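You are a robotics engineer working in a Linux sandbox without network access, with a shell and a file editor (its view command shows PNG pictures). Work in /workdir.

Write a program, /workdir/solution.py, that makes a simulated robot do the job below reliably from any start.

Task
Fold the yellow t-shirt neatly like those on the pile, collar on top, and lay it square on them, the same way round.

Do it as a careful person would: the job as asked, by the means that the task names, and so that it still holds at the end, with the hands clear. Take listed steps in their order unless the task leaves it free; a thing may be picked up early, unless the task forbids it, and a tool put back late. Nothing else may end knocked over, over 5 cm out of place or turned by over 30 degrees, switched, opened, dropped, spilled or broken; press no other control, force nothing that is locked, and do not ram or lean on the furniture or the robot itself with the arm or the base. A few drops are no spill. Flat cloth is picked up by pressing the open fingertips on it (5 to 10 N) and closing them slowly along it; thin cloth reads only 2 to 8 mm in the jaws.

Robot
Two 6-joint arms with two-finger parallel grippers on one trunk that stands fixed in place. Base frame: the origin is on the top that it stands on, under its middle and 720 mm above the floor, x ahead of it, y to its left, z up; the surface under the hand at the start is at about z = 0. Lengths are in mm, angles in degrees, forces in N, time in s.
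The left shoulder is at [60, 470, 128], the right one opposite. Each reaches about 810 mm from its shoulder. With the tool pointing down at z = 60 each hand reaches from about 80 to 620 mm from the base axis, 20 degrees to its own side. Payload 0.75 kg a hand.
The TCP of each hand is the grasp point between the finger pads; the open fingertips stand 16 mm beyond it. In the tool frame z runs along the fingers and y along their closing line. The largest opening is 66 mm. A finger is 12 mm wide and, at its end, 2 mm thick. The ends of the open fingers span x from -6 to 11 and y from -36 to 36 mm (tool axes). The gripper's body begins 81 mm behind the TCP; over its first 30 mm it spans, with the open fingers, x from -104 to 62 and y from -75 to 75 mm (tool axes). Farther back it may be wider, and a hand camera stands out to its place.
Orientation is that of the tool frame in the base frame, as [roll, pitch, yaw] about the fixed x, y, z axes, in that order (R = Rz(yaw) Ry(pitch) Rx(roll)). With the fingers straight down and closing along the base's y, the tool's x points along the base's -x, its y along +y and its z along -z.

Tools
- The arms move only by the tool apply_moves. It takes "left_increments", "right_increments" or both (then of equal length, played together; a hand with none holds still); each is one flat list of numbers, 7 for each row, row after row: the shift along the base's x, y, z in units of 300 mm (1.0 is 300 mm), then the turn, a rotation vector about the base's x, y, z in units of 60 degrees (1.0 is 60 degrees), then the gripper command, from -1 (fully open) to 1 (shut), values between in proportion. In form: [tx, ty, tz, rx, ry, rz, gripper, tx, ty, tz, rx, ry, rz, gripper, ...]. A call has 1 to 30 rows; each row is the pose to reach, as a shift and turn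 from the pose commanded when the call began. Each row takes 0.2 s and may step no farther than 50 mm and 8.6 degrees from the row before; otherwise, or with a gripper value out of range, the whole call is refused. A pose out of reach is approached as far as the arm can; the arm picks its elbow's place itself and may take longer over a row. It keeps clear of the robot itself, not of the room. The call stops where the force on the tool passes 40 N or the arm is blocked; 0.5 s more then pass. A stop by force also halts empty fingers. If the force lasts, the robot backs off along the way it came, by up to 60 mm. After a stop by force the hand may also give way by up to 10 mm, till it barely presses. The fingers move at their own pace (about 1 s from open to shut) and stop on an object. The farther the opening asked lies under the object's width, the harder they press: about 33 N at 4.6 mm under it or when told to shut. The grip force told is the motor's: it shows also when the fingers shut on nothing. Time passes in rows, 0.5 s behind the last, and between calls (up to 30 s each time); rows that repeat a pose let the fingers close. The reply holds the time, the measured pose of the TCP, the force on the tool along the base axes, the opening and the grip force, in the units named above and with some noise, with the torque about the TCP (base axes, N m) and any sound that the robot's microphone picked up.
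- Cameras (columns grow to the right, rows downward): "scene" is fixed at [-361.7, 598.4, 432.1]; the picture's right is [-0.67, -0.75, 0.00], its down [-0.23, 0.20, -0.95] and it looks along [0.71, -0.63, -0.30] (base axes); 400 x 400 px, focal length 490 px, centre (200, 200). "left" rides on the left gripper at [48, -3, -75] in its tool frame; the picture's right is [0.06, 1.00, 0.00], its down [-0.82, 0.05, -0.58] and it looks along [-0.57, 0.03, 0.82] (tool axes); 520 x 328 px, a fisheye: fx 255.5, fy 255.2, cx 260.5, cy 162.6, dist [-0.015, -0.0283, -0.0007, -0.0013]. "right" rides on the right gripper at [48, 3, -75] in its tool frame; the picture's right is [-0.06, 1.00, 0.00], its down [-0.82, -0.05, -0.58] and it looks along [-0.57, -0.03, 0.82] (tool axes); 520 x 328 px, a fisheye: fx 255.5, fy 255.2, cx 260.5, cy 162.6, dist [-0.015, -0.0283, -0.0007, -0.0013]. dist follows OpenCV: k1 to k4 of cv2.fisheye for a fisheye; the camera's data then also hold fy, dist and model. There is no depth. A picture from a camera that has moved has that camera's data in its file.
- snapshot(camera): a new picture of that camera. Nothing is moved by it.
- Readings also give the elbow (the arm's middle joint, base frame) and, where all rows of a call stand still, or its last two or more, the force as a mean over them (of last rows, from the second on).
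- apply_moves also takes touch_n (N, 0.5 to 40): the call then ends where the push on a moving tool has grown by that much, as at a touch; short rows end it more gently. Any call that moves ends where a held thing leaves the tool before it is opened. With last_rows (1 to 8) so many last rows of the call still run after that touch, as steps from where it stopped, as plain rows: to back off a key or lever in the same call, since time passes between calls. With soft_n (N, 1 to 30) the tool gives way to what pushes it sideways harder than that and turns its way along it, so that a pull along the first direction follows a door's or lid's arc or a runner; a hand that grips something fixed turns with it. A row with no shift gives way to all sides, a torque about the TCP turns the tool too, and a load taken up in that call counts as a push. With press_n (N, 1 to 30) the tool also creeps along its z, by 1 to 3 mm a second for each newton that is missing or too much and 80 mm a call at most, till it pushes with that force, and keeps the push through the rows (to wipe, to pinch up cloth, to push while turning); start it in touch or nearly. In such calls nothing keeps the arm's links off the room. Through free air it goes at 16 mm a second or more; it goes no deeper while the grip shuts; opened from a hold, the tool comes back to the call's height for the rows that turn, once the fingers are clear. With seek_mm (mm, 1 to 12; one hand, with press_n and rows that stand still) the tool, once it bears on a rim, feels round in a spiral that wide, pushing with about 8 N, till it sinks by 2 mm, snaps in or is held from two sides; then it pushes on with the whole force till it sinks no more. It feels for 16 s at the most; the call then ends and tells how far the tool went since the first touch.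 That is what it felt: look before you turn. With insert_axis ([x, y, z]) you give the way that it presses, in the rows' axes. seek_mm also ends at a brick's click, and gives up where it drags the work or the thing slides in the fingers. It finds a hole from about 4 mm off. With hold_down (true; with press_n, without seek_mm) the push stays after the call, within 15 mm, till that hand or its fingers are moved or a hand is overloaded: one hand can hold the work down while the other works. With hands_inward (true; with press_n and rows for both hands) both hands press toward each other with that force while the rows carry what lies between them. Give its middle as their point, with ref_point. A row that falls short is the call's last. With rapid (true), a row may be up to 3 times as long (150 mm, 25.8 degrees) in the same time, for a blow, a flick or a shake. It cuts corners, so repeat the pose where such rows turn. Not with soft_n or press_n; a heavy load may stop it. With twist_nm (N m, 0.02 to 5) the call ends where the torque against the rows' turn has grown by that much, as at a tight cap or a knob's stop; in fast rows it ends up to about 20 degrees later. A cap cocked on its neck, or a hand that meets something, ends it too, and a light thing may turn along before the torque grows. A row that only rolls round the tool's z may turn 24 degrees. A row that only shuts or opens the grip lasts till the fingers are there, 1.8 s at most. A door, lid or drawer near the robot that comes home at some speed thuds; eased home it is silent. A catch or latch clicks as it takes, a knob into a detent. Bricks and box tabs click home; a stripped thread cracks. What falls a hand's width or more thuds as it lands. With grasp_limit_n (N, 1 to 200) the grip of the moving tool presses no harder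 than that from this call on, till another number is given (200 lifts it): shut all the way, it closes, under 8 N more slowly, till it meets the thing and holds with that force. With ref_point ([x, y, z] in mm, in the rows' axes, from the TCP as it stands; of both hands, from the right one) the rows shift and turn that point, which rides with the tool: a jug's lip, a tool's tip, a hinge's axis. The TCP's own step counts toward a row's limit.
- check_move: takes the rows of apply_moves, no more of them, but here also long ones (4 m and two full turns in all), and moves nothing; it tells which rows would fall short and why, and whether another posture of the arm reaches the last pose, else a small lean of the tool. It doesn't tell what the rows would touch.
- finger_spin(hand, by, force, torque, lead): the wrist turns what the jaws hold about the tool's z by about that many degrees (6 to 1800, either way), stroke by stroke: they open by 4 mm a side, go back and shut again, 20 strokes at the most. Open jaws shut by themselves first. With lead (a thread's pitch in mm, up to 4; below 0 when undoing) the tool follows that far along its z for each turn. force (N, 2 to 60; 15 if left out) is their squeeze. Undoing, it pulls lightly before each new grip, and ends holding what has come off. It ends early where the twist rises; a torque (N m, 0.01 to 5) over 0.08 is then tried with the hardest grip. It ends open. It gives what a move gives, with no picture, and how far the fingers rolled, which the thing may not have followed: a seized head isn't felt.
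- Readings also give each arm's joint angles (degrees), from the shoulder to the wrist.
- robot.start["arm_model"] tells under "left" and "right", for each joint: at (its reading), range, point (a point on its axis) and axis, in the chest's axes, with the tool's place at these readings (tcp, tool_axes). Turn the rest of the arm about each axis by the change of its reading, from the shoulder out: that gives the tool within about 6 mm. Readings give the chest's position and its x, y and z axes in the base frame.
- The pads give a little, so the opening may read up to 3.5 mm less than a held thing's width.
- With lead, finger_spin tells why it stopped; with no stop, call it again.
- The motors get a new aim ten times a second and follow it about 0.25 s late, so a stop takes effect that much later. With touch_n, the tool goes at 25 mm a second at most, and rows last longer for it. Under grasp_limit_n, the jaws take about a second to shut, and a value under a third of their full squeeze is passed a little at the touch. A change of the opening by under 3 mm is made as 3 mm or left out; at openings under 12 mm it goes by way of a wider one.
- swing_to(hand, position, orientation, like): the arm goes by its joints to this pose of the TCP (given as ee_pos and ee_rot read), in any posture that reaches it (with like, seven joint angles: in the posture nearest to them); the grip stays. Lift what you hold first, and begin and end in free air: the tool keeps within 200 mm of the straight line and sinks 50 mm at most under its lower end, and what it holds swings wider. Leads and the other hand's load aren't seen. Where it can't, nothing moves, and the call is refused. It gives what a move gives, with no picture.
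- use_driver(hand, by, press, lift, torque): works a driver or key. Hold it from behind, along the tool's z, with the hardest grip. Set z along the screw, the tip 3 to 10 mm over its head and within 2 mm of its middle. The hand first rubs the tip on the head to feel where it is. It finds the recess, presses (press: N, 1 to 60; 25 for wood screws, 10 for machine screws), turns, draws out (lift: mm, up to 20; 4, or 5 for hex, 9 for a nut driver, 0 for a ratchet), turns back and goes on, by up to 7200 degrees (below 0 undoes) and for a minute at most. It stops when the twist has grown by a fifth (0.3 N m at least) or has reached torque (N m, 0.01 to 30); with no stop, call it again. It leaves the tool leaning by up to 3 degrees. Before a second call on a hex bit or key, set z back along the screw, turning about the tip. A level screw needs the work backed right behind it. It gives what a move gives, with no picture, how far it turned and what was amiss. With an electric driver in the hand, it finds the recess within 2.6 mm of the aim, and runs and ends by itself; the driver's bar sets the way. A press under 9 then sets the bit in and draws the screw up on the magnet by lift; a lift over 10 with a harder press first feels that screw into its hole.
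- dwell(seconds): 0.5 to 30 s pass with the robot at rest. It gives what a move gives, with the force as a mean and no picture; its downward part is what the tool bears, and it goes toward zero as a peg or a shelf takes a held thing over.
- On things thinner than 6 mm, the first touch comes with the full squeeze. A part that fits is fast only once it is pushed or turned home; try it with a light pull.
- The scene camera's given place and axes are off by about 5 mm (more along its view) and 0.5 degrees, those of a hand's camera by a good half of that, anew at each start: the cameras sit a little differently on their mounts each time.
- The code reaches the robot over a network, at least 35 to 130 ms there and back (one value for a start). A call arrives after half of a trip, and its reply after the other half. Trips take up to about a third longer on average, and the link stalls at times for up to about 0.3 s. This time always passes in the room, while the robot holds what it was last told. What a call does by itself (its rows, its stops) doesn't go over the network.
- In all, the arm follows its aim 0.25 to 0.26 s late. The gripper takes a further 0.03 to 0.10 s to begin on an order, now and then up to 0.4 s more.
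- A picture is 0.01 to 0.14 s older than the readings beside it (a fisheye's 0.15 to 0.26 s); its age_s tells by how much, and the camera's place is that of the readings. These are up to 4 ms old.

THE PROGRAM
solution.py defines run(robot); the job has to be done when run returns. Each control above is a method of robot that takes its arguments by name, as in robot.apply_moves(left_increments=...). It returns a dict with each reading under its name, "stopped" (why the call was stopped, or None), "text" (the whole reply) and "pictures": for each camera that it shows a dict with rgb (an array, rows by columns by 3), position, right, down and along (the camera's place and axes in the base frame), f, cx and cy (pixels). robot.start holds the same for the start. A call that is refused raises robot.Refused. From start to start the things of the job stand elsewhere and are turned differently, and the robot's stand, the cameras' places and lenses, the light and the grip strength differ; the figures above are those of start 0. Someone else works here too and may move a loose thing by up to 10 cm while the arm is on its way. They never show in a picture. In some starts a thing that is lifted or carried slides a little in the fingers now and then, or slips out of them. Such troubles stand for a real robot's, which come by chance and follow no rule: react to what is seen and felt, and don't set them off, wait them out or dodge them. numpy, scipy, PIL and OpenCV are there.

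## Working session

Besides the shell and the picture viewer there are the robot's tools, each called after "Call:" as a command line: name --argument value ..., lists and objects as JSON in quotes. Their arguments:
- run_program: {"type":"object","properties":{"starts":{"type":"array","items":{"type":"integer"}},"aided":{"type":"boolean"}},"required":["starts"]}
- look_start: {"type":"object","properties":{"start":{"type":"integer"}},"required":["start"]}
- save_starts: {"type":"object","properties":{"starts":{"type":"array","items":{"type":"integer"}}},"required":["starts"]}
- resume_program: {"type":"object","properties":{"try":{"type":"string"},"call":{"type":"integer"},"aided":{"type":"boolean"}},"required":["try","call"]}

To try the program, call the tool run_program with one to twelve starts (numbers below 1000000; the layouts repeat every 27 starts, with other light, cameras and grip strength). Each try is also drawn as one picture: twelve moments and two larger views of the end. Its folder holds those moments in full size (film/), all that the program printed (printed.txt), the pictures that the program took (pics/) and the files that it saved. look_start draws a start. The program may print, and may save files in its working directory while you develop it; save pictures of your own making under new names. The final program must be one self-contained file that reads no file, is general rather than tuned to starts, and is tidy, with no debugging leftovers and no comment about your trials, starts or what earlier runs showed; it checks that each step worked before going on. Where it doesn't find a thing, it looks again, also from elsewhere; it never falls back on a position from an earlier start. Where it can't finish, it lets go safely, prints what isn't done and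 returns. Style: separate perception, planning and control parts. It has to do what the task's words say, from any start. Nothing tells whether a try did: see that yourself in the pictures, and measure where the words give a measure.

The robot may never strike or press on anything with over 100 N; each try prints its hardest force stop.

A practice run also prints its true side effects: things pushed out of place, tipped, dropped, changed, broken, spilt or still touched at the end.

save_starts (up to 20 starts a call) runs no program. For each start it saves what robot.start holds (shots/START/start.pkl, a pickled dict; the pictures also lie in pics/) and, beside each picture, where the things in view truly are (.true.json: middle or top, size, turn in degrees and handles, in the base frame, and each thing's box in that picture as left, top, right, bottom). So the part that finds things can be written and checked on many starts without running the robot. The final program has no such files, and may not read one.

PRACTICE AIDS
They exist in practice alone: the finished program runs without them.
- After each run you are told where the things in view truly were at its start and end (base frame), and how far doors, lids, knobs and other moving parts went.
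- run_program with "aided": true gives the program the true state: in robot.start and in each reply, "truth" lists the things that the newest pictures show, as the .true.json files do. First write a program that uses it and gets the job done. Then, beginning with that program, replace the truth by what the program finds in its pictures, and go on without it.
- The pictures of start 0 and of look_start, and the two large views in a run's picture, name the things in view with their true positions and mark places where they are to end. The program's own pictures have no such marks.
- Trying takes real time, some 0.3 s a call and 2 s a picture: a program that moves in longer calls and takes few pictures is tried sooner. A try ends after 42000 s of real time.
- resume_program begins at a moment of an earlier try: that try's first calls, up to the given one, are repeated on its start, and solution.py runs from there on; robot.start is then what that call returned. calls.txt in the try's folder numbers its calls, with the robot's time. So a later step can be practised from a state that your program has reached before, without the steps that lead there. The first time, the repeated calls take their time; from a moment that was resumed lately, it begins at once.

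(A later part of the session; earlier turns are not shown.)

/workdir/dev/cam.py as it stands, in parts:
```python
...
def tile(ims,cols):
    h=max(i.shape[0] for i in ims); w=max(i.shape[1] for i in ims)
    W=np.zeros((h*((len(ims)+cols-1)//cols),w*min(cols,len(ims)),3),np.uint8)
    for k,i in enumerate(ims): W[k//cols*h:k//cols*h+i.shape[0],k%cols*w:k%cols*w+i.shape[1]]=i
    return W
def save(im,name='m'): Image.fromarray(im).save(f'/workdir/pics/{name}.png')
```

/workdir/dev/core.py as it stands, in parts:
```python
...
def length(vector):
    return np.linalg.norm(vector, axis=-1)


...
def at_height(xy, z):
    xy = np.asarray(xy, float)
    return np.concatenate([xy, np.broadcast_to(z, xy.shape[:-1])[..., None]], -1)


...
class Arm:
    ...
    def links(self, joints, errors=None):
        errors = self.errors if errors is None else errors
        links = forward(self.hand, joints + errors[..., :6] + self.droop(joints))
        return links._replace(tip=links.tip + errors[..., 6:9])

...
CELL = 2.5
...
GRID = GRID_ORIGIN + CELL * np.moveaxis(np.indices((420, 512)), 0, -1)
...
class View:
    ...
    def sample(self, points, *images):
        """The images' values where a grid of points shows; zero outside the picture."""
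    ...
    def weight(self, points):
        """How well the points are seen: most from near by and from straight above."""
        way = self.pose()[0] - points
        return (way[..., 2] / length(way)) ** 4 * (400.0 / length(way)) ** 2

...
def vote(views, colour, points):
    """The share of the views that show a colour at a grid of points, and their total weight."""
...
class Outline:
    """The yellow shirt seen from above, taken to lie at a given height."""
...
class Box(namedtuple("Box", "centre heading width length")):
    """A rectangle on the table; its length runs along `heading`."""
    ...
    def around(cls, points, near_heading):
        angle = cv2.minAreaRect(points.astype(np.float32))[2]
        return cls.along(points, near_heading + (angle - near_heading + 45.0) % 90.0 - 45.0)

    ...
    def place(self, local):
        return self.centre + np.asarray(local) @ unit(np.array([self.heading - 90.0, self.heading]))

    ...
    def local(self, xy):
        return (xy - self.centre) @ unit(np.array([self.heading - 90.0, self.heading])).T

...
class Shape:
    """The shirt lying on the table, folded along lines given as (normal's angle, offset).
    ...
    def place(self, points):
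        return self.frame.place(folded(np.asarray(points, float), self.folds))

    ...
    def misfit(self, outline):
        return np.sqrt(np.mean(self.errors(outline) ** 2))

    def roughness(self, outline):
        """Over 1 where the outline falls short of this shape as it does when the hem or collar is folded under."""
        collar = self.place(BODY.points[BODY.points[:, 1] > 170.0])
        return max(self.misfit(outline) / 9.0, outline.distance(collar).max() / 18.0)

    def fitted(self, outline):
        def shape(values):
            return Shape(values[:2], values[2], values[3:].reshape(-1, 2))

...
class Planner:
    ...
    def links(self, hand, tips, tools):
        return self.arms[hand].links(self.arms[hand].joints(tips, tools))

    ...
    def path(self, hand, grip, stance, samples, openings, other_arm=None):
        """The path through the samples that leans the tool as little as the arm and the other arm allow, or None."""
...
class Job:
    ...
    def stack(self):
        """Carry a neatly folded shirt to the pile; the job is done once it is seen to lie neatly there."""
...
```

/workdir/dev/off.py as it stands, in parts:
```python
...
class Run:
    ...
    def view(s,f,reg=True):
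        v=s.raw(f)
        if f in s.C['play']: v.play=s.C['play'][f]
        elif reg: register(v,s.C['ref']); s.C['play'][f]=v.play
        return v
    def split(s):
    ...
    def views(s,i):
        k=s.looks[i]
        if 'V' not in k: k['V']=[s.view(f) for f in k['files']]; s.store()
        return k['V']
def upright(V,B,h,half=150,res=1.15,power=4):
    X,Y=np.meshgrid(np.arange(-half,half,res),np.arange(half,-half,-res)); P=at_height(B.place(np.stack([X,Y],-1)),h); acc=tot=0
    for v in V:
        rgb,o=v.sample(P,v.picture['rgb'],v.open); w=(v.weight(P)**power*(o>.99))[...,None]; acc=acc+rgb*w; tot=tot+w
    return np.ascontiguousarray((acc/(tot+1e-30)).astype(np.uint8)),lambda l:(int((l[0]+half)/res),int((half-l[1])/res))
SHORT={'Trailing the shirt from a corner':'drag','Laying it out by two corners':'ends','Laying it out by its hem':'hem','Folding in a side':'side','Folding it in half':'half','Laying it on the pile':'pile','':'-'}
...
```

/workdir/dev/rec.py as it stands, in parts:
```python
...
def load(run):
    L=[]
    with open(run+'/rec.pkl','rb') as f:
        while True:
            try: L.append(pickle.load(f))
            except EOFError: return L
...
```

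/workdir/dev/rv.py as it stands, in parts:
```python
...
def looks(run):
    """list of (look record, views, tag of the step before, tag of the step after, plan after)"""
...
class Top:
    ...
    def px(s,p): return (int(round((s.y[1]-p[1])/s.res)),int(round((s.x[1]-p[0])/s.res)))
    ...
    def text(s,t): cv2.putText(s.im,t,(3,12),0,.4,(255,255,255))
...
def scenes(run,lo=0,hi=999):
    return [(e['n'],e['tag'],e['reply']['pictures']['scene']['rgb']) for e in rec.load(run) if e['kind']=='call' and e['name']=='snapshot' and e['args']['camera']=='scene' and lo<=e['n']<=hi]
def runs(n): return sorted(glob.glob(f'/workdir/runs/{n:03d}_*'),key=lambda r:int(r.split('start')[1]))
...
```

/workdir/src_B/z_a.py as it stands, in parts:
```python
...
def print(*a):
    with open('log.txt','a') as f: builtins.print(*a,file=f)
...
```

```bash
cd /workdir/dev; python3 - <<'EOF'
from rv import *
np.set_printoptions(precision=0,suppress=True,linewidth=200)
for n in (28,32):
  for r in runs(n):
    K=looks(r)
    for i,k in enumerate(K):
        if k['before'] in('lay_on_pile','fold_half') and K[i-1]['before']!=k['before'] and k['truth']:
            T=k['truth']; C=np.array(T['corners']); B=Box.around(k['points'],k['pile'][1] if k['before']=='lay_on_pile' else k['shape'][0][1]+180); L=B.local(C[:,:2])
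            e=length(C[:,:2]-np.roll(C[:,:2],1,0))
            if B.length<260: print(r[-7:],k['before'][:4],round(B.width),round(B.length),'edges',e,'ext',np.ptp(L,axis=0),'top',T['top_z'],'neck',B.local(np.array(T['neck'][:2])),'hem',B.local(np.array(T['own_corners'])[:2,:2])[:,1]-B.length/2)
EOF
```

```text
start28 fold 209 230 edges [174. 203. 183. 205.] ext [186. 210.] top 41.0 neck [-32. 121.] hem [-43. -61.]
start28 lay_ 203 230 edges [202. 164. 194. 187.] ext [191. 211.] top 89.0 neck [-28. 106.] hem [-69. -46.]
start29 fold 195 219 edges [200. 188. 184. 179.] ext [200. 188.] top 47.0 neck [ -9. 105.] hem [-48. -65.]
start29 lay_ 194 215 edges [146. 172. 186. 198.] ext [185. 198.] top 93.0 neck [-1. 94.] hem [-33. -62.]
start31 fold 207 223 edges [205. 197. 188. 171.] ext [204. 197.] top 41.0 neck [-30. 101.] hem [-35. -48.]
start31 lay_ 206 219 edges [160. 202. 204. 190.] ext [213. 213.] top 85.0 neck [-24.  94.] hem [-29. -60.]
start31 fold 188 223 edges [184. 189. 171. 180.] ext [184. 197.] top 50.0 neck [ -6. 112.] hem [-68. -44.]
start31 lay_ 190 215 edges [195. 111. 196. 182.] ext [181. 194.] top 97.0 neck [ 2. 86.] hem [-69. -44.]
start35 fold 203 222 edges [192. 200. 177. 186.] ext [192. 200.] top 37.0 neck [-21. 102.] hem [-45. -37.]
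start35 fold 192 214 edges [192. 191. 177. 196.] ext [192. 198.] top 41.0 neck [ -9. 100.] hem [-27. -30.]
start38 fold 188 220 edges [162. 199. 167. 213.] ext [181. 212.] top 40.0 neck [-34.  95.] hem [-48. -49.]
start38 lay_ 184 216 edges [204. 140. 199. 167.] ext [167. 203.] top 95.0 neck [-23.  86.] hem [-56. -35.]
start40 fold 208 227 edges [172. 208. 199. 201.] ext [199. 208.] top 38.0 neck [  7. 110.] hem [-56. -65.]
start40 lay_ 213 226 edges [172. 201. 199. 196.] ext [199. 200.] top 88.0 neck [  6. 110.] hem [-55. -65.]
start40 fold 196 225 edges [174. 211. 177. 184.] ext [178. 218.] top 65.0 neck [-19. 105.] hem [-68. -56.]
start40 lay_ 192 226 edges [142. 214. 186. 203.] ext [186. 222.] top 103.0 neck [ -4. 106.] hem [-62. -52.]
start41 fold 200 225 edges [195. 186. 212. 178.] ext [189. 212.] top 38.0 neck [-28. 110.] hem [-36. -53.]
start41 lay_ 228 207 edges [151. 137. 187. 207.] ext [185. 206.] top 116.0 neck [ 1. 49.] hem [-71. -41.]
start42 fold 204 227 edges [148. 207. 195. 209.] ext [195. 211.] top 46.0 neck [-27. 111.] hem [-55. -65.]
start42 lay_ 195 229 edges [129. 217. 199. 210.] ext [199. 223.] top 92.0 neck [-16. 112.] hem [-52. -63.]
start43 fold 185 210 edges [181. 196. 175. 187.] ext [184. 197.] top 41.0 neck [-17.  98.] hem [-34. -31.]
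start43 lay_ 185 210 edges [190. 150. 193. 176.] ext [175. 203.] top 88.0 neck [-5. 92.] hem [-66. -30.]
start43 fold 183 220 edges [171. 205. 173. 185.] ext [176. 205.] top 41.0 neck [-10. 113.] hem [-36. -48.]
start43 lay_ 185 220 edges [196. 143. 195. 174.] ext [174. 202.] top 89.0 neck [ 5. 91.] hem [-57. -58.]
start48 fold 203 228 edges [188. 194. 184. 180.] ext [188. 196.] top 59.0 neck [-15. 109.] hem [-70. -65.]
start48 fold 199 219 edges [183. 208. 184. 183.] ext [187. 209.] top 40.0 neck [-21. 100.] hem [-40. -68.]
start48 lay_ 248 219 edges [161. 202. 187. 193.] ext [186. 205.] top 83.0 neck [-41. 104.] hem [-39. -63.]
start49 fold 190 227 edges [162. 209. 186. 195.] ext [186. 209.] top 47.0 neck [ -0. 114.] hem [-54. -51.]
start56 fold 204 229 edges [153. 209. 186. 212.] ext [187. 212.] top 62.0 neck [-20. 113.] hem [-70. -83.]
start56 fold 197 233 edges [139. 219. 182. 203.] ext [182. 224.] top 50.0 neck [-12. 111.] hem [-70. -88.]
start56 lay_ 197 234 edges [125. 224. 183. 203.] ext [182. 232.] top 91.0 neck [ -1. 115.] hem [-52. -89.]
start59 fold 194 231 edges [155. 205. 179. 216.] ext [179. 215.] top 48.0 neck [-15. 118.] hem [-48. -78.]
start59 lay_ 203 229 edges [151. 207. 179. 216.] ext [191. 225.] top 96.0 neck [-13. 104.] hem [-56. -78.]
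start61 fold 192 228 edges [188. 209. 183. 170.] ext [184. 209.] top 48.0 neck [-17. 111.] hem [-61. -62.]
start61 lay_ 193 223 edges [208. 133. 212. 185.] ext [185. 216.] top 92.0 neck [-6. 87.] hem [-51. -83.]
start61 fold 195 218 edges [172. 196. 189. 206.] ext [189. 205.] top 40.0 neck [ -8. 106.] hem [-37. -45.]
start61 lay_ 196 228 edges [203. 180. 197. 188.] ext [188. 203.] top 83.0 neck [-14.  96.] hem [-61. -82.]
start64 fold 200 236 edges [153. 211. 178. 226.] ext [178. 225.] top 40.0 neck [  5. 109.] hem [-81. -98.]
start64 lay_ 196 239 edges [222. 166. 212. 177.] ext [177. 222.] top 84.0 neck [  5. 102.] hem [ -83. -112.]
start64 fold 185 210 edges [155. 188. 169. 207.] ext [169. 211.] top 52.0 neck [-1. 75.] hem [-47. -49.]
start64 lay_ 186 220 edges [209. 156. 181. 173.] ext [173. 208.] top 95.0 neck [-10.  78.] hem [-61. -52.]
start68 fold 213 230 edges [212. 189. 216. 167.] ext [189. 217.] top 41.0 neck [-18. 115.] hem [-86. -95.]
start69 fold 200 215 edges [192. 186. 185. 177.] ext [192. 186.] top 47.0 neck [-5. 68.] hem [-40. -43.]
start71 fold 194 231 edges [134. 220. 181. 215.] ext [181. 232.] top 40.0 neck [ -2. 122.] hem [-54. -78.]
start71 lay_ 195 225 edges [198. 154. 205. 193.] ext [193. 211.] top 89.0 neck [ -1. 106.] hem [-56. -84.]
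start73 fold 202 223 edges [171. 197. 185. 199.] ext [185. 201.] top 42.0 neck [-22. 110.] hem [-47. -71.]
start73 lay_ 190 213 edges [203. 157. 189. 186.] ext [185. 202.] top 94.0 neck [-32.  91.] hem [-72. -65.]
start73 fold 194 216 edges [198. 191. 174. 184.] ext [198. 191.] top 40.0 neck [-21. 111.] hem [-13. -49.]
start75 fold 215 222 edges [178. 203. 187. 186.] ext [187. 203.] top 47.0 neck [-18. 100.] hem [-65. -49.]
start75 fold 202 231 edges [180. 200. 184. 176.] ext [190. 200.] top 51.0 neck [ -9. 105.] hem [-76. -73.]
start75 lay_ 211 222 edges [158. 203. 185. 205.] ext [202. 215.] top 90.0 neck [-20. 106.] hem [-64. -62.]
start76 fold 199 228 edges [148. 218. 177. 208.] ext [178. 218.] top 38.0 neck [-14. 115.] hem [-40. -65.]
start76 fold 199 231 edges [145. 195. 168. 215.] ext [168. 214.] top 54.0 neck [ -2. 113.] hem [-64. -58.]
start79 fold 189 222 edges [159. 213. 174. 206.] ext [174. 213.] top 37.0 neck [  4. 108.] hem [-43. -46.]
```

```bash
cd /workdir/dev; cat ../src/z_a.py | cut -c1-200; python3 - <<'EOF'
from rv import *
for r in runs(32):
    S=[(n,t) for n,t,im in scenes(r) if t=='lay_on_pile']; print(r[-7:],S[:8])
EOF
```

```text
# --- practice recorder ---
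import pickle,time,traceback,builtins
np.set_printoptions(precision=1,suppress=True,linewidth=200)
def print(*a):
    with open('log.txt','a') as f: builtins.print(*a,file=f)
def dump(x):
    with open('rec.pkl','ab') as f: pickle.dump(x,f)
class Rec:
    def __init__(s,robot):
        s.r=robot; s.start=robot.start; s.Refused=robot.Refused; s.n=0; s.t0=time.time(); s.Y=None; s.tag=''; s.shut=False
    def note(s,name,a,r):
        s.n+=1
        for t in r.get('truth') or []:
            if t['name'][0]=='y': s.Y=t
        dump(dict(kind='call',n=s.n,name=name,args=a,tag=s.tag,reply={k:v for k,v in r.items() if k!='pictures' or name=='snapshot'}))
    def __getattr__(s,name):
        def f(**a):
            t=time.time(); r=getattr(s.r,name)(**a); s.note(name,a,r)
            if name=='apply_moves':
                H=[h for h in('left','right') if h+'_increments' in a]
                g=[a[h+'_increments'][-1] for h in H]
                if max(g)>-.99 or r['stopped'] or 'reach' in r['text']:
                    print(f"  [{s.n}] t={r['time_s']} real {time.time()-t:.0f}",*[f"{h[0]} {np.array(r[h+'_ee_pos'])} F{np.array(r[h+'_wrist_force'])} w{r[h+'_grip_width']}" for h in H],r['stopped'] o
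                shut=max(g)>.99
                if shut or s.shut:
                    s.snapshot(camera='scene')
                    if s.tag not in('drag','lay_by_ends'):
                        for h in H: s.snapshot(camera=h)
                s.shut=shut
            return r
        return f
MOVES=16
class Dev(Job):
    moves=0; rounds=0; force=False
    def survey(self):
        Job.survey(self); print('pile',np.r_[self.room.pile.centre,self.room.pile[1:]],self.room.pile_top,'placement',self.placement.frame[:2])
    def enter(self,stage):
        if stage==self.spread and self.stage==self.stack: self.rounds+=1
        Job.enter(self,stage)
    def look(self,*a):
        before=self.room.pile; o=Job.look(self,*a); p=self.room.pile
        print('  pile','unseen' if p is before else np.r_[p.centre-before.centre,p.heading-before.heading])
        dump(dict(kind='look',n=self.hands.robot.n,height=o.height,nviews=len(o.views),play=[v.play for v in o.views],errors={h:a.errors for h,a in self.hands.arms.items()},points=o.points,truth=self.
        return o
    def fold_side(self,outline,frame,fold,*a):
        s=self.shapes[0]; print(' fold',np.round(fold,1),[int(x) for x in a],'shape',frame.centre,round(frame.heading,1),np.ravel(s.folds),round(s.misfit(outline),1)); Job.fold_side(self,outline,frame
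    def fold_half(self,o,b):
        print(' strip',np.r_[b.centre,b[1:]]); Job.fold_half(self,o,b)
    def attempt(self,*a):
        if self.force and self.moves>=MOVES: raise StopIteration
        r=Job.attempt(self,*a); self.moves+=1; return r
_ff,_pf,_loft=Packet.fold_flaw,Packet.place_flaw,loft
def ff(self,leeway):
    b,m,g,o=self.box,self.model,self.gaps(),self.outline; f=_ff(self,leeway); on=o.height>20
    s=neckline_strength(o.views,'yellow',b.collar_end(),b.heading,o.height+6.)
    print('ON PILE' if on else ' packet',np.r_[m.local(b.centre),wrap(b.heading-m.heading)] if on else np.r_[b.centre,b.heading],f'{b.width:.0f}x{b.length:.0f} f{o.area/b.width/b.length:.2f} g{np.medi
def pf(self,leeway):
    f=_pf(self,leeway); print('PLACE',f or 'OK'); job=JOB[0]
    if not f and job.force and job.rounds==0: job.hands.robot.snapshot(camera='scene'); return 'forced'
    return f
def loft(*a):
    r=_loft(*a); print('loft',r); return r
Packet.fold_flaw,Packet.place_flaw=ff,pf
def traced(name):
    f=getattr(Dev,name)
    def g(self,*a,**k):
        print('STEP',name,'call',self.hands.robot.n,'real',round(time.time()-self.hands.robot.t0)); self.hands.robot.tag=name; return f(self,*a,**k)
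    setattr(Dev,name,g)
for name in('drag','lay_by_hem','lay_by_ends','fold_side','fold_half','lay_on_pile'): traced(name)
_carry=Hands.carry
def carry(self,plan,outline):
    dump(dict(kind='plan',n=self.robot.n,tag=self.robot.tag,paths={h:tuple(p) for h,p in plan.paths.items()},rests=plan.rests,grips={h:tuple(c) for h,c in plan.grips.items()})); return _carry(self,pla
Hands.carry=carry
_shift=Outline.shift_in
def shift_in(self,*a):
    s=_shift(self,*a); print('  shift',s); return s
Outline.shift_in=shift_in
JOB=[None]
def script(job,R):
    JOB[0]=job; job.force='truth' in R.start
    for _ in range(MOVES+6 if job.force else STEP_LIMIT):
        try: job.step()
        except StopIteration: return print('CUT')
        if job.stage is None: return print('DONE',job.flaw)
def run(robot):
    R=Rec(robot)
    try: script(Dev(R),R)
    except Exception: print(traceback.format_exc())
start55 []
start56 [(477, 'lay_on_pile'), (481, 'lay_on_pile'), (485, 'lay_on_pile'), (489, 'lay_on_pile'), (493, 'lay_on_pile')]
start59 [(245, 'lay_on_pile'), (249, 'lay_on_pile'), (253, 'lay_on_pile'), (257, 'lay_on_pile'), (261, 'lay_on_pile'), (291, 'lay_on_pile')]
start61 [(230, 'lay_on_pile'), (234, 'lay_on_pile'), (238, 'lay_on_pile'), (242, 'lay_on_pile'), (246, 'lay_on_pile'), (265, 'lay_on_pile'), (468, 'lay_on_pile'), (472, 'lay_on_pile')]
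start64 [(262, 'lay_on_pile'), (266, 'lay_on_pile'), (270, 'lay_on_pile'), (274, 'lay_on_pile'), (278, 'lay_on_pile'), (296, 'lay_on_pile'), (572, 'lay_on_pile'), (576, 'lay_on_pile')]
start68 []
start69 [(610, 'lay_on_pile'), (614, 'lay_on_pile'), (618, 'lay_on_pile'), (622, 'lay_on_pile'), (626, 'lay_on_pile')]
start71 [(250, 'lay_on_pile'), (254, 'lay_on_pile'), (258, 'lay_on_pile'), (262, 'lay_on_pile'), (266, 'lay_on_pile'), (284, 'lay_on_pile')]
start73 [(253, 'lay_on_pile'), (257, 'lay_on_pile'), (261, 'lay_on_pile'), (265, 'lay_on_pile'), (269, 'lay_on_pile'), (287, 'lay_on_pile')]
start75 [(422, 'lay_on_pile'), (426, 'lay_on_pile'), (430, 'lay_on_pile'), (434, 'lay_on_pile'), (438, 'lay_on_pile')]
start76 [(332, 'lay_on_pile'), (336, 'lay_on_pile'), (340, 'lay_on_pile'), (344, 'lay_on_pile'), (348, 'lay_on_pile'), (352, 'lay_on_pile')]
start79 [(252, 'lay_on_pile'), (256, 'lay_on_pile'), (260, 'lay_on_pile'), (264, 'lay_on_pile'), (268, 'lay_on_pile'), (272, 'lay_on_pile')]
```

```bash
cd /workdir/dev; python3 - <<'EOF'
from rv import *
ims=[]
for s,n0 in [(59,245),(61,230),(64,262),(71,250),(73,253),(75,422),(56,477)]:
    L=[e for e in rec.load(f'/workdir/runs/032_start{s}') if e['kind']=='call' and e['name']=='snapshot']
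    D={e['n']:e['reply']['pictures'][e['args']['camera']]['rgb'] for e in L}
    for n in (n0+8,n0+9,n0+10,n0+12,n0+13,n0+14):
        im=D[n]; im=cv2.resize(im,(230,230)) if im.shape[0]==400 else cv2.resize(im[:, 60:460],(280,230)); im=np.ascontiguousarray(np.pad(im,((0,0),(0,280-im.shape[1]),(0,0)))); cv2.putText(im,f'{s}:{n}',(2,12),0,.4,(255,0,0)); ims.append(im)
save(tile(ims,6),'a')
EOF
```

```text
(no output)
```

View /workdir/pics/a.png

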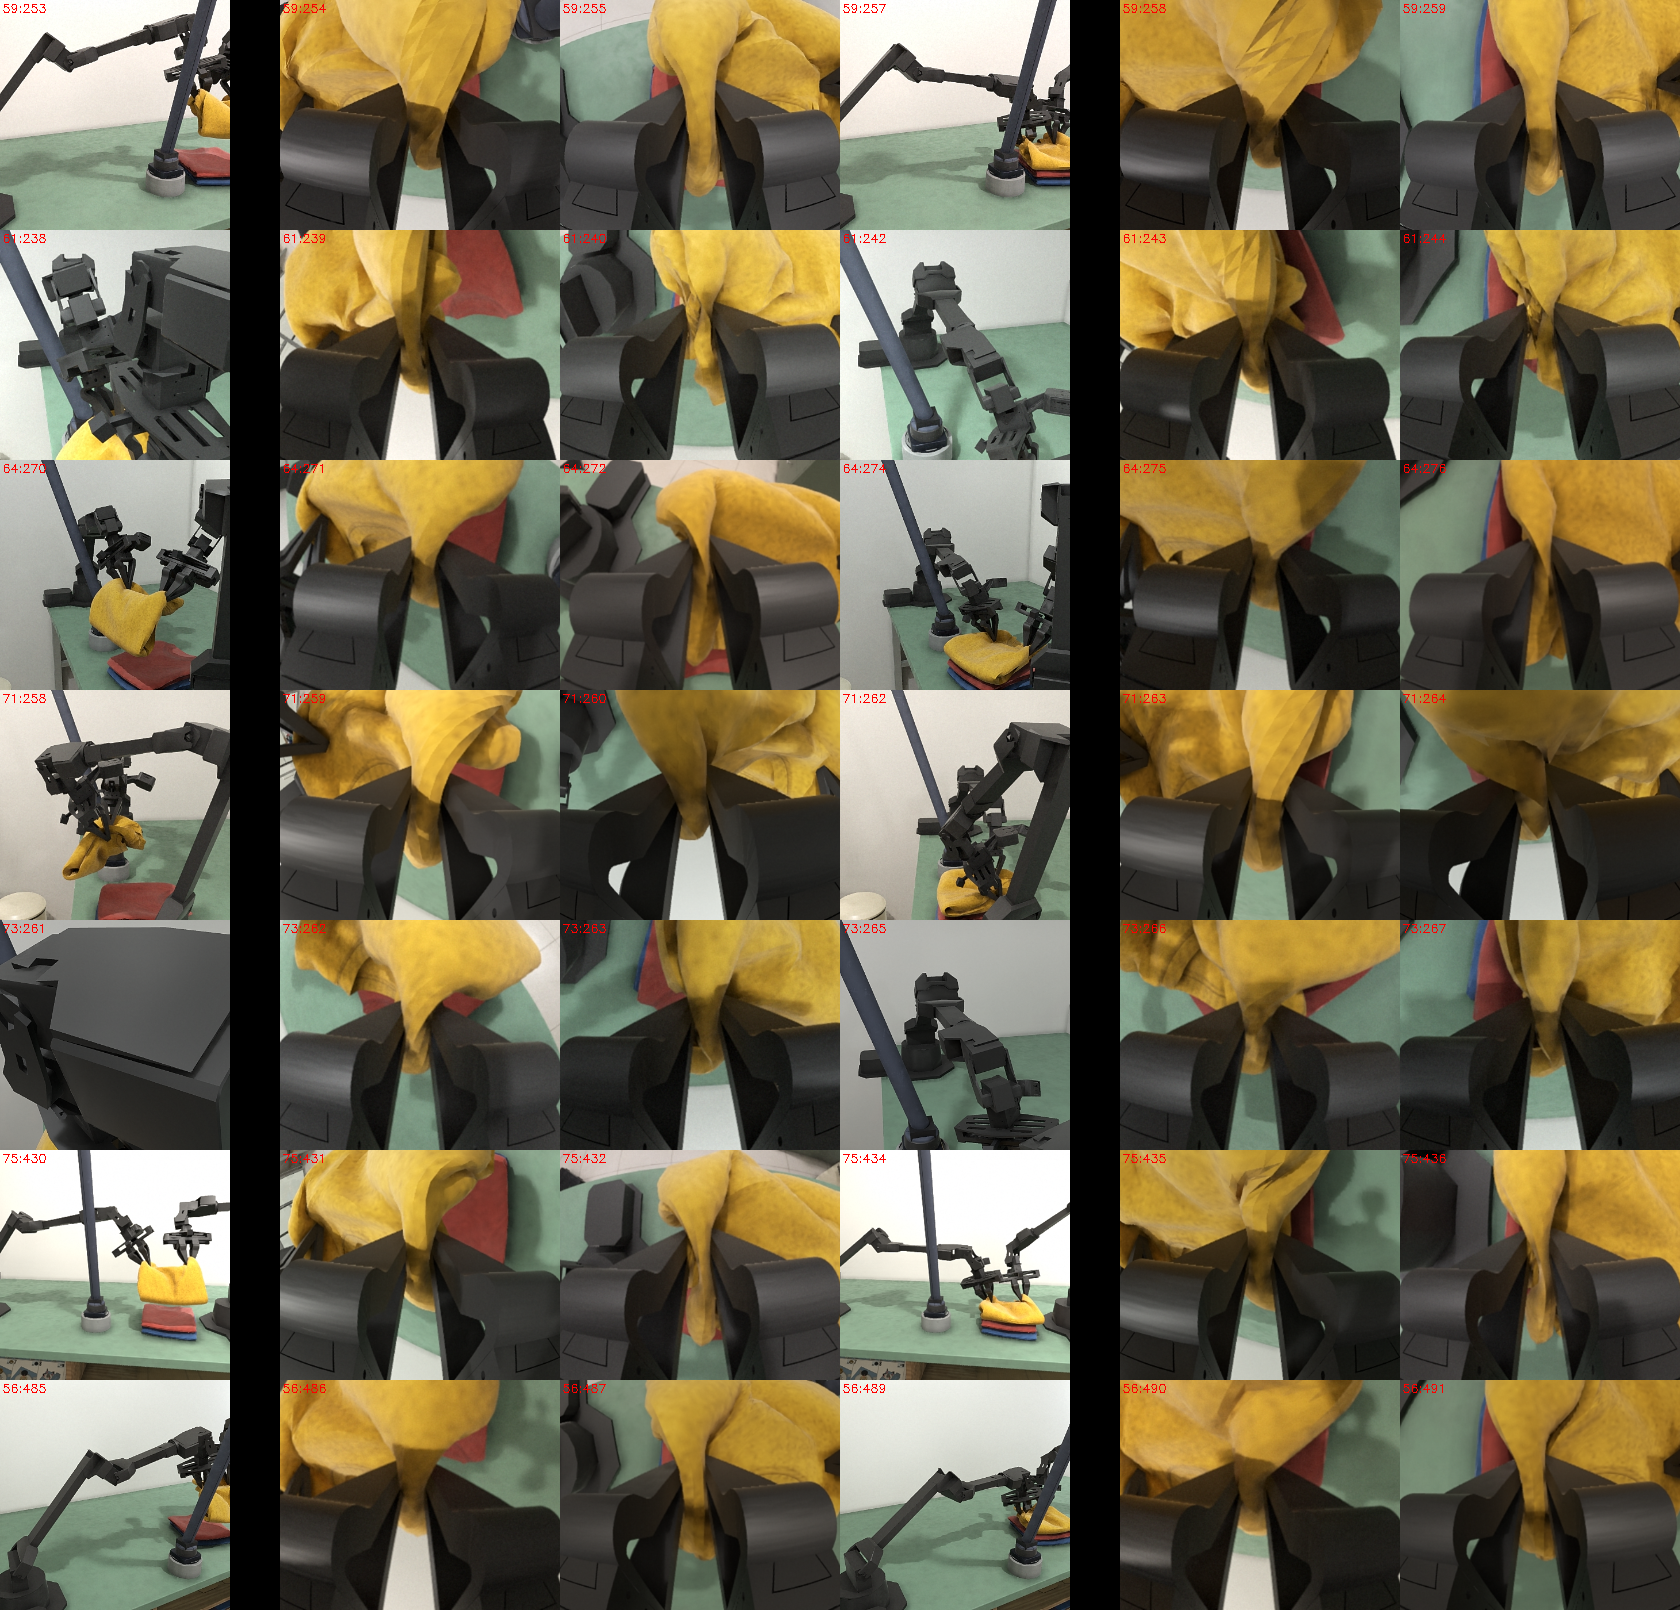

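```bash
cat > /tmp/st2.py <<'EOF'
import sys; sys.path.insert(0,'/workdir/dev')
from off import *
n=int(sys.argv[1]); ims=[]
for a in sys.argv[2:]:
  st,*rg=a.split(':'); R=Run(n,int(st))
  for i in [j for r in rg for j in range(int(r.split('-')[0]),int(r.split('-')[-1])+1)]:
    t=Top(R.views(i),4,x=(20,680),y=(-240,450),res=2.9); t.im=t.im[:227,:237].copy(); t.text(f"{st}#{i} > {SHORT[R.looks[i]['next']]}")
    for f in R.looks[i]['hover']:
        v=R.view(f,False); tip=R.arms[f[1]].links(v.joints).tip; cv2.circle(t.im,t.px(tip),3,(255,0,0) if f[1]=='left' else (0,0,255),1)
    ims.append(t.im)
save(tile(ims,7),'a')
EOF
cd /workdir/dev; python3 /tmp/st2.py 34 134:8-10:14-16:21-23:27-35 109:7-12 113:2-7
```

```text
(no output)
```

View /workdir/pics/a.png

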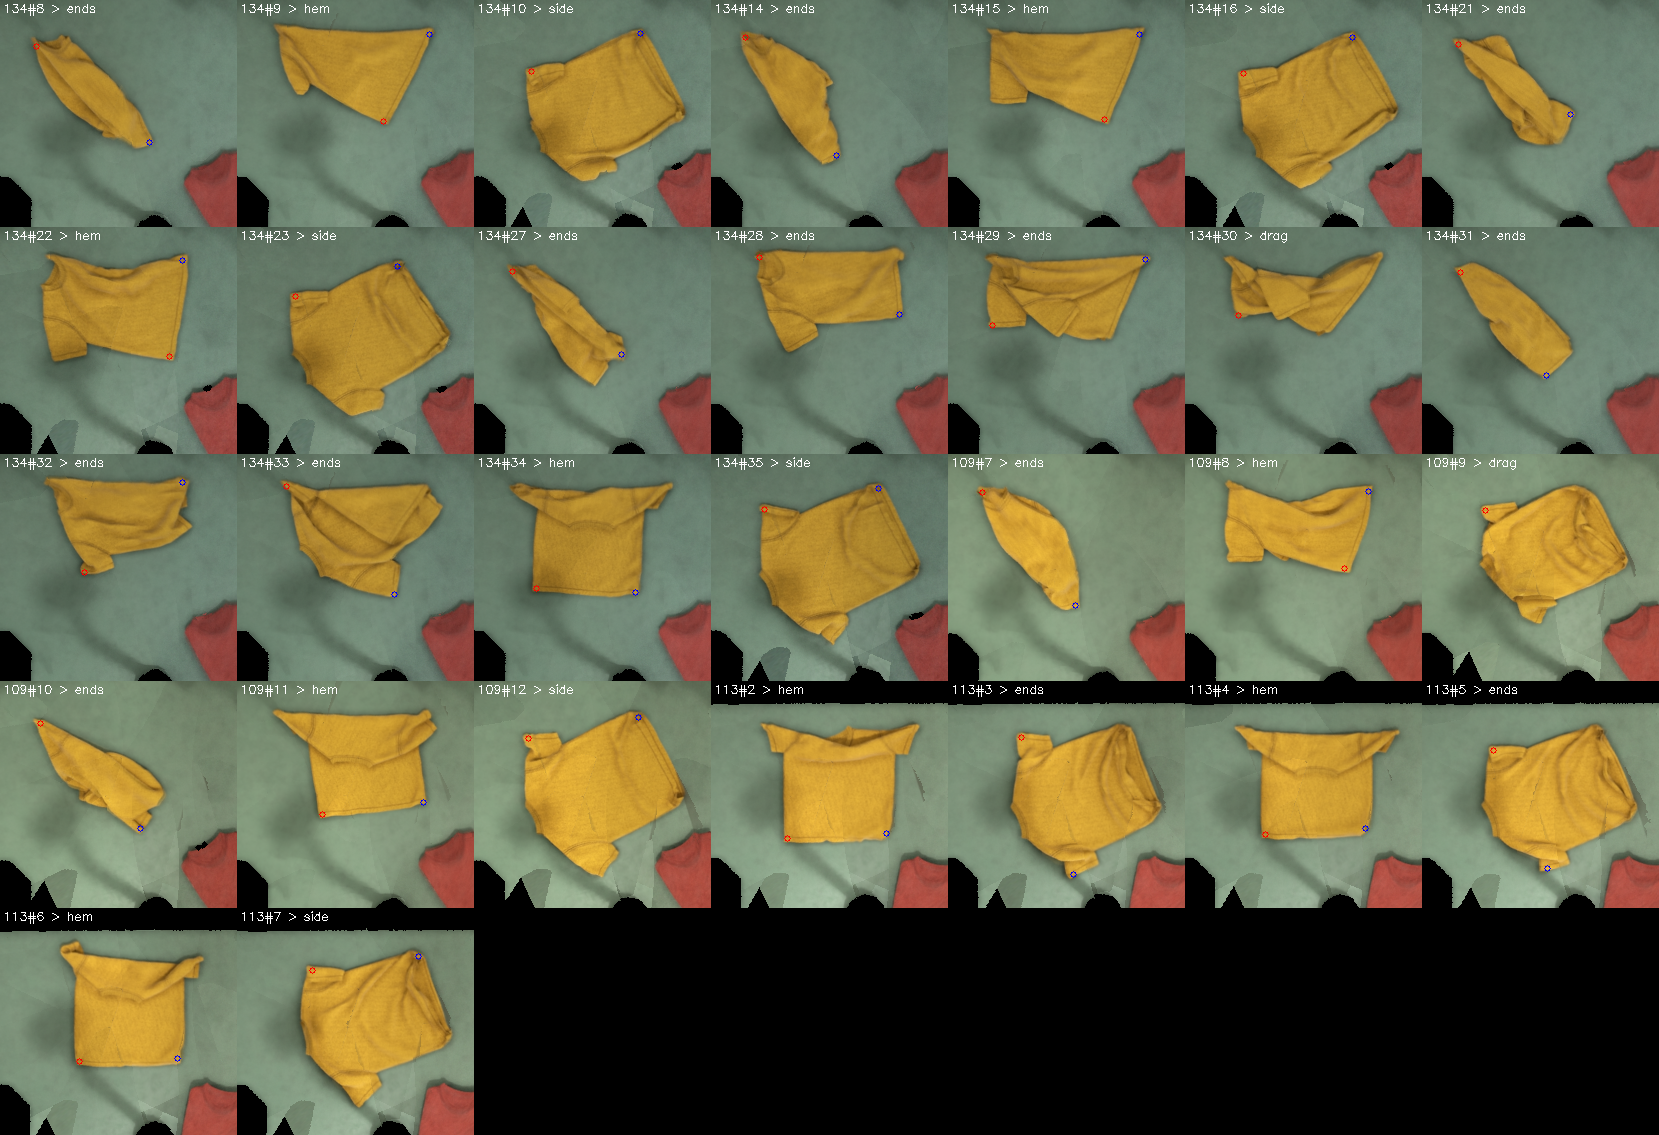

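```bash
cd /workdir/dev; python3 - <<'EOF'
from rv import *
S={'drag':'D','lay_by_ends':'E','lay_by_hem':'H','fold_side':'s','fold_half':'h','lay_on_pile':'P'}
for n in (27,28,32):
  for r in runs(n):
    K=looks(r); out=''
    for i,k in enumerate(K):
        T=k['truth']
        if not T: continue
        C=np.array(T['own_corners'])[:,:2]; N=np.array(T['neck'][:2])
        if k['before']=='lay_by_hem' and K[i-1]['plans']:
            d=length(C[2:]-N); o=np.argsort(-C[2:,0]); out+=f"[{d[o[0]]:.0f},{d[o[1]]:.0f}] "
        if k['before']=='fold_half' and K[i-1]['plans']:
            B=Box.around(k['points'],k['shape'][0][1]+180); out+=f"({B.width:.0f} z{T['top_z']:.0f}) "
        for e in k['plans']:
            out+=S.get(e['tag'],'?')
            if e['tag'] in('drag','lay_by_ends'):
                P=np.vstack([C,N])
                for h,(tips,tools) in e['paths'].items():
                    d=length(P-tips[0,:2]); out+='hhssn'[d.argmin()] if d.min()<45 else 'x'
            out+=' '
    print(r[14:].replace('start',''),out.replace('s s h','fold'))
EOF
```

```text
027_0 Ds Esx H [142,256] 
027_3 Ds Ess H [182,249] 
027_5 Ds Ess H [248,258] H [248,258] 
027_6 Ds Ess H [165,247] 
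027_7 Ds Esx H [252,202] fold (204 z62) P 
027_9 Ds Ess H [187,239] fold (202 z43) P 
027_12 Ds Ess H [147,247] fold (202 z40) P 
027_14 Ds Ess H [218,249] 
027_17 Ds Ess H [179,254] 
027_19 Ds Ess H [259,173] fold (189 z39) P 
027_22 Ds Ess H [137,238] 
027_24 Ds Ess H [167,243] 
028_28 Ds Ess H [247,258] fold (209 z41) P Dn Enh Enh Esh Dn Enh Esh Enh Dh 
028_29 Ds Esx H [254,243] H [256,201] Ds Esx Ess H [256,258] fold (195 z47) P Dh Dx Dx Exh Exs 
028_31 Ds Ess H [259,252] fold (207 z41) P Dn Enh Esx Ess H [179,256] fold (188 z50) P 
028_35 Ds Ess H [145,251] fold (203 z37) Dh Enh Esh Ess H [150,253] fold (192 z41) Dh Enh 
028_37 Ds Esx Ess Esh Dn Enh Esh Ess H [216,262] Ds Esx Esh Esh Ds Ess H [237,256] 
028_38 Dx Dx Ess H [245,245] Ds Esx H [165,215] fold (188 z40) P Dh Enh Enx Esx Dn 
028_40 Ds Ess H [167,240] fold (208 z38) P Dn Enh Esh Ess H [196,242] fold (196 z65) P 
028_41 Ds Ess H [255,256] fold (200 z38) P Dh Dx Exh Exh Esh Dx Enh Esh Exh Ds 
028_42 Ds Ess H [253,194] fold (204 z46) P Dh Dx Dx Dx Dh Ehx Ehx Ehx Ds Dh Ehs 
028_43 Ds Ess H [258,250] fold (185 z41) P Dx Enh Esh Ess H [194,260] fold (183 z41) P 
028_48 Ds Ess H [244,260] fold (203 z59) P Dn Enh Esh Ess H [198,244] fold (199 z40) P 
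028_49 Ds Ess H [160,247] fold (190 z47) P Dn Exh Enh Esh Dx Enh Enh Esh Dn 
032_55 Ds Ess H [174,260] H [166,218] s s s s Dn Enh Esh Ess H [174,251] Esh H [174,221] H [193,162] s 
032_56 Ds Ess H [142,256] fold (204 z62) Dn Enh Esh Ess H [211,257] fold (197 z50) P Dn Dx 
032_59 Ds Ess H [261,252] fold (194 z48) P Dn Enx Esx Enx Ds Esh Ess H [244,247] s 
032_61 Ds Ess H [156,256] fold (192 z48) P Dh Enh H [250,234] fold (195 z40) P 
032_64 Ds Ess H [169,256] fold (200 z40) P Dn Dx Dx Exh H [111,203] fold (185 z52) P 
032_68 Ds Ess H [139,246] fold (213 z41) Dx Enh Esh H [128,126] Dx Esh Ess Esh Ds Ess 
032_69 Ds Ess H [190,249] H [154,216] H [154,216] H [154,216] Dh Dh Exs Exs H [249,217] Esh H [258,195] H [258,195] Dx Enh H [236,239] fold (200 z47) P 
032_71 Ds Ess H [167,254] fold (194 z40) P Dn Dx Ds Ess H [245,257] Esh Ess H [250,150] Esh H [182,258] 
032_73 Ds Ess H [251,254] fold (202 z42) P Dn Enh Esh H [129,228] Esh H [257,183] fold (194 z40) 
032_75 Ds Esx H [254,246] fold (215 z47) Dn Enh H [244,201] fold (202 z51) P Dn Enh H [237,233] 
032_76 Dx Dx Ess H [249,240] Esh H [215,242] fold (199 z38) P Dh Ds Dh Dh Enh H [246,201] fold (199 z54) Dn 
032_79 Ds Ess H [185,257] fold (189 z37) P Dx Dx Dx Dh Dx Dx Dx Dx Dx Dx Dh 
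```

```bash
cat > /tmp/fl.py <<'EOF'
import sys; sys.path.insert(0,'/workdir/dev')
from off import *
import rv
ims=[]
def one(name,V,placement,res):
    O=Outline(V,3.); s=placement.fitted(O); P=s.frame.local(O.points); U=P[P[:,1]>0]; L=s.frame.local(GRID[O.mask])
    a=[((side*L[:,0]>165)&(L[:,1]>-20)).sum()*CELL**2 for side in(1,-1)]
    print(name,f'far {U[:,0].max():.0f} near {-U[:,0].min():.0f} area {a[0]:.0f} {a[1]:.0f} misfit {s.misfit(O):.1f} rough {s.roughness(O):.2f}',res,flush=True)
    im,px=upright(V,s.frame,4.,half=270,res=2.7,power=3); cv2.putText(im,name,(2,12),0,.4,(255,255,255)); cv2.putText(im,res,(2,195),0,.4,(255,255,255)); ims.append(im)
for st in (108,109,113,114,120,122,127,129,130,132,133,134):
    R=Run(34,st); N=[SHORT[k['next']] for k in R.looks]
    for i in range(len(N)-3):
        if N[i:i+3]==['side','side','half']:
            B=Box.around(Outline(R.views(i+3),14.).points,R.placement.frame.heading+180); one(f'{st}#{i}',R.views(i),R.placement,f'{B.width:.0f}')
for r in rv.runs(32):
    K=rv.looks(r); N=[k['plans'][0]['tag'] if k['plans'] else '' for k in K]
    for i in range(len(N)-3):
        if N[i:i+3]==['fold_side','fold_side','fold_half']:
            B=Box.around(K[i+3]['points'],300); one(f'{r[-2:]}#{i}',rv.views(K[i]),Shape([376,84],117),f"{B.width:.0f} z{K[i+3]['truth']['top_z']:.0f}")
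save(tile(ims,8),'a')
EOF
cd /workdir/dev; python3 /tmp/fl.py
```

```text
108#3 far 242 near 239 area 6219 6194 misfit 6.5 rough 0.72 214
108#16 far 200 near 187 area 2006 2062 misfit 5.8 rough 0.65 181
109#3 far 194 near 237 area 2088 5906 misfit 3.7 rough 0.41 178
109#12 far 231 near 233 area 5006 5781 misfit 3.9 rough 0.43 187
113#7 far 199 near 235 area 1875 5200 misfit 8.1 rough 0.91 186
114#3 far 212 near 229 area 4050 5488 misfit 5.5 rough 0.61 190
120#3 far 208 near 237 area 2750 5962 misfit 6.7 rough 0.83 188
122#5 far 185 near 215 area 1100 3506 misfit 9.0 rough 1.19 201
122#23 far 184 near 176 area 744 575 misfit 7.2 rough 0.95 241
127#3 far 202 near 224 area 2350 3725 misfit 5.9 rough 0.66 194
129#3 far 188 near 239 area 1181 5919 misfit 7.3 rough 0.81 190
130#3 far 224 near 239 area 4712 6200 misfit 6.0 rough 0.67 193
130#10 far 197 near 182 area 2012 1938 misfit 3.8 rough 0.43 235
130#19 far 243 near 241 area 6319 5962 misfit 4.5 rough 0.50 190
130#26 far 226 near 218 area 5319 3669 misfit 8.4 rough 0.94 186
132#3 far 200 near 235 area 2575 5706 misfit 5.1 rough 0.64 184
133#3 far 239 near 235 area 5962 5569 misfit 5.9 rough 0.66 200
134#3 far 197 near 227 area 1912 5150 misfit 6.2 rough 0.69 192
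134#10 far 191 near 184 area 1706 1325 misfit 4.7 rough 0.53 236
134#16 far 196 near 189 area 1812 2375 misfit 6.1 rough 0.68 170
134#23 far 212 near 202 area 3525 2956 misfit 5.5 rough 0.61 213
134#35 far 227 near 223 area 4056 3781 misfit 4.5 rough 0.50 194
56#3 far 196 near 232 area 1900 5150 misfit 9.6 rough 1.07 204 z62
56#11 far 211 near 245 area 2981 6200 misfit 6.6 rough 0.73 197 z50
59#3 far 248 near 244 area 6675 6519 misfit 6.6 rough 0.73 194 z48
61#3 far 194 near 240 area 1731 6362 misfit 5.8 rough 0.65 192 z48
61#10 far 239 near 195 area 6181 1800 misfit 4.1 rough 0.46 195 z40
64#3 far 193 near 238 area 1781 6400 misfit 6.5 rough 0.95 200 z40
64#12 far 166 near 199 area 38 2312 misfit 8.7 rough 1.73 185 z52
68#3 far 195 near 225 area 1675 3819 misfit 11.9 rough 1.32 213 z41
69#17 far 237 near 213 area 6162 3569 misfit 7.1 rough 1.05 200 z47
71#3 far 204 near 234 area 2531 5856 misfit 5.7 rough 0.64 194 z40
73#3 far 243 near 241 area 6375 6131 misfit 5.1 rough 0.57 202 z42
73#13 far 243 near 191 area 6344 2619 misfit 4.9 rough 0.54 194 z40
75#3 far 242 near 235 area 5900 4969 misfit 5.4 rough 0.60 215 z47
75#9 far 234 near 187 area 5525 1725 misfit 6.8 rough 0.80 202 z51
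76#6 far 192 near 237 area 2594 5550 misfit 5.2 rough 0.67 199 z38
76#16 far 237 near 183 area 5862 744 misfit 7.6 rough 0.85 199 z54
79#3 far 208 near 245 area 3006 6656 misfit 3.1 rough 0.35 189 z37
```

View /workdir/pics/a.png

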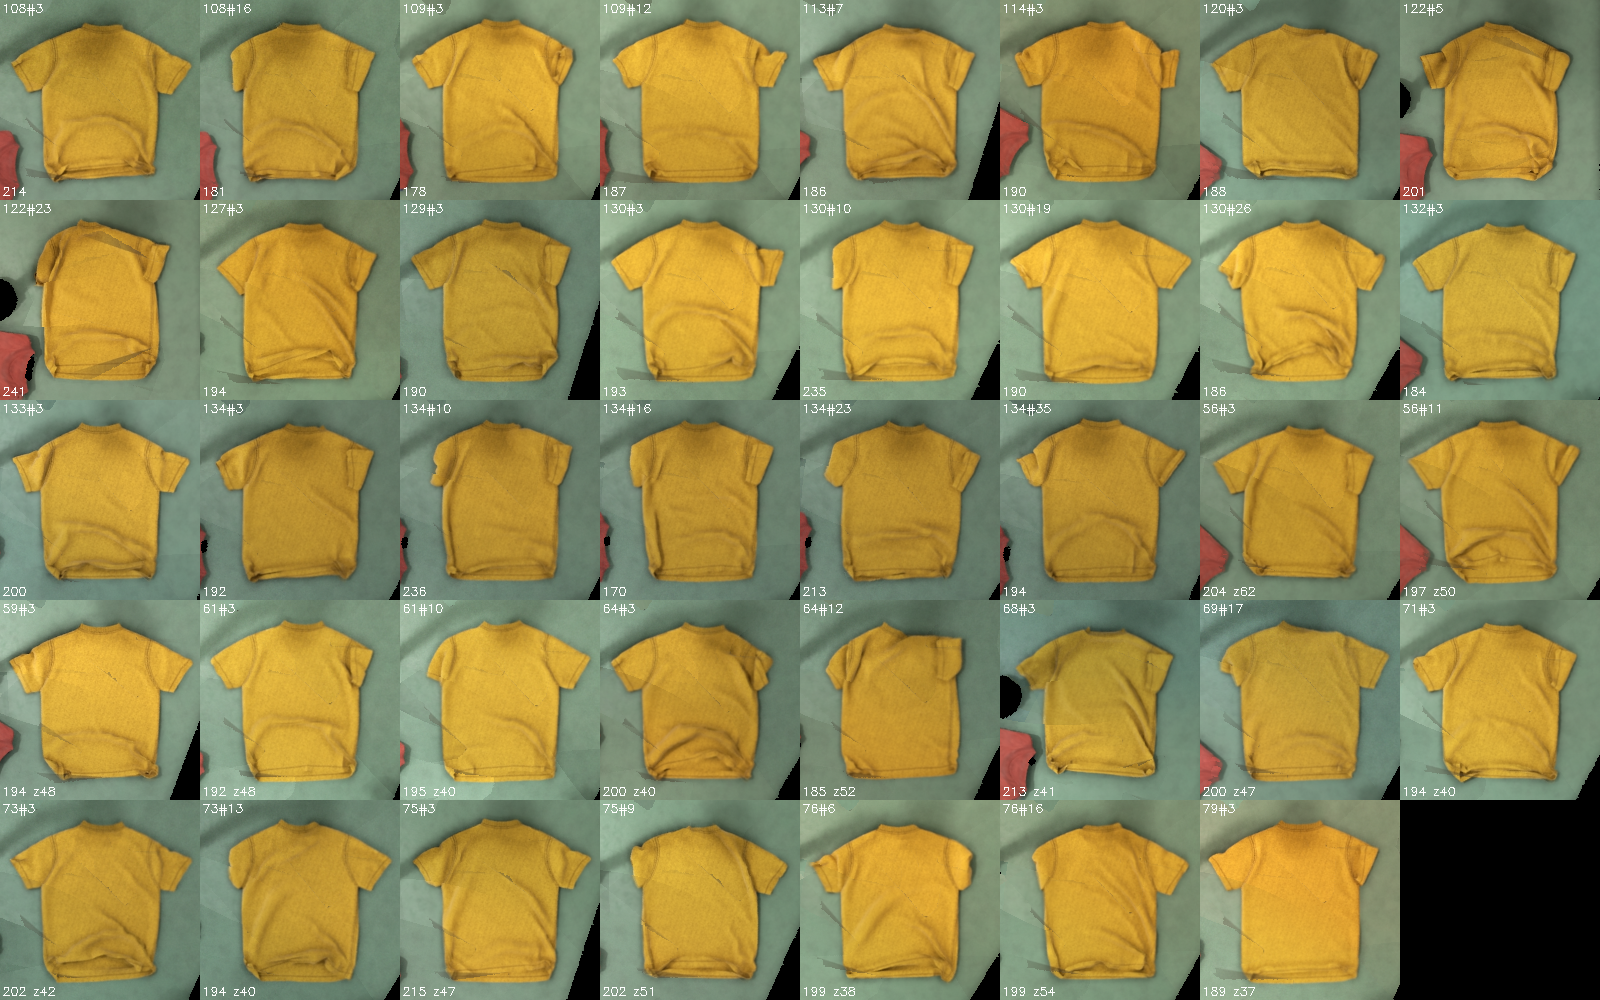

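```bash
cat > /tmp/gh.py <<'EOF'
import sys; sys.path.insert(0,'/workdir/dev')
from off import *
ims=[]
for st,i in [(130,7),(130,23),(130,30),(122,9),(113,11),(120,7)]:
    R=Run(34,st); V=R.views(i); p=R.room.pile; h=R.room.pile_top+14
    X,Y=np.meshgrid(np.arange(-150,150,1.25),np.arange(150,-150,-1.25)); P=at_height(p.place(np.stack([X,Y],-1)),h)
    col=[]
    for W in (V[:10],V):
        s,w=vote(W,'yellow',P); col.append(np.dstack([s*255,s*255*(w>.4),np.clip(w*120,0,255)]).astype(np.uint8))
    full=sum(v.weight(P)*(v.sample(P,np.ones(v.open.shape))[0]>.99) for v in V); s,w=vote(V,'yellow',P); r=s*w/(full+1e-9)
    col.append(np.dstack([r*255,(r>.3)*255,r*0]).astype(np.uint8))
    v=V[7]; col.append(v.sample(P,v.picture['rgb'])[0].astype(np.uint8)); v=V[9]; col.append(v.sample(P,v.picture['rgb'])[0].astype(np.uint8))
    ims+=col
save(tile(ims,5),'a')
EOF
cd /workdir/dev; python3 /tmp/gh.py
```

```text
(no output)
```

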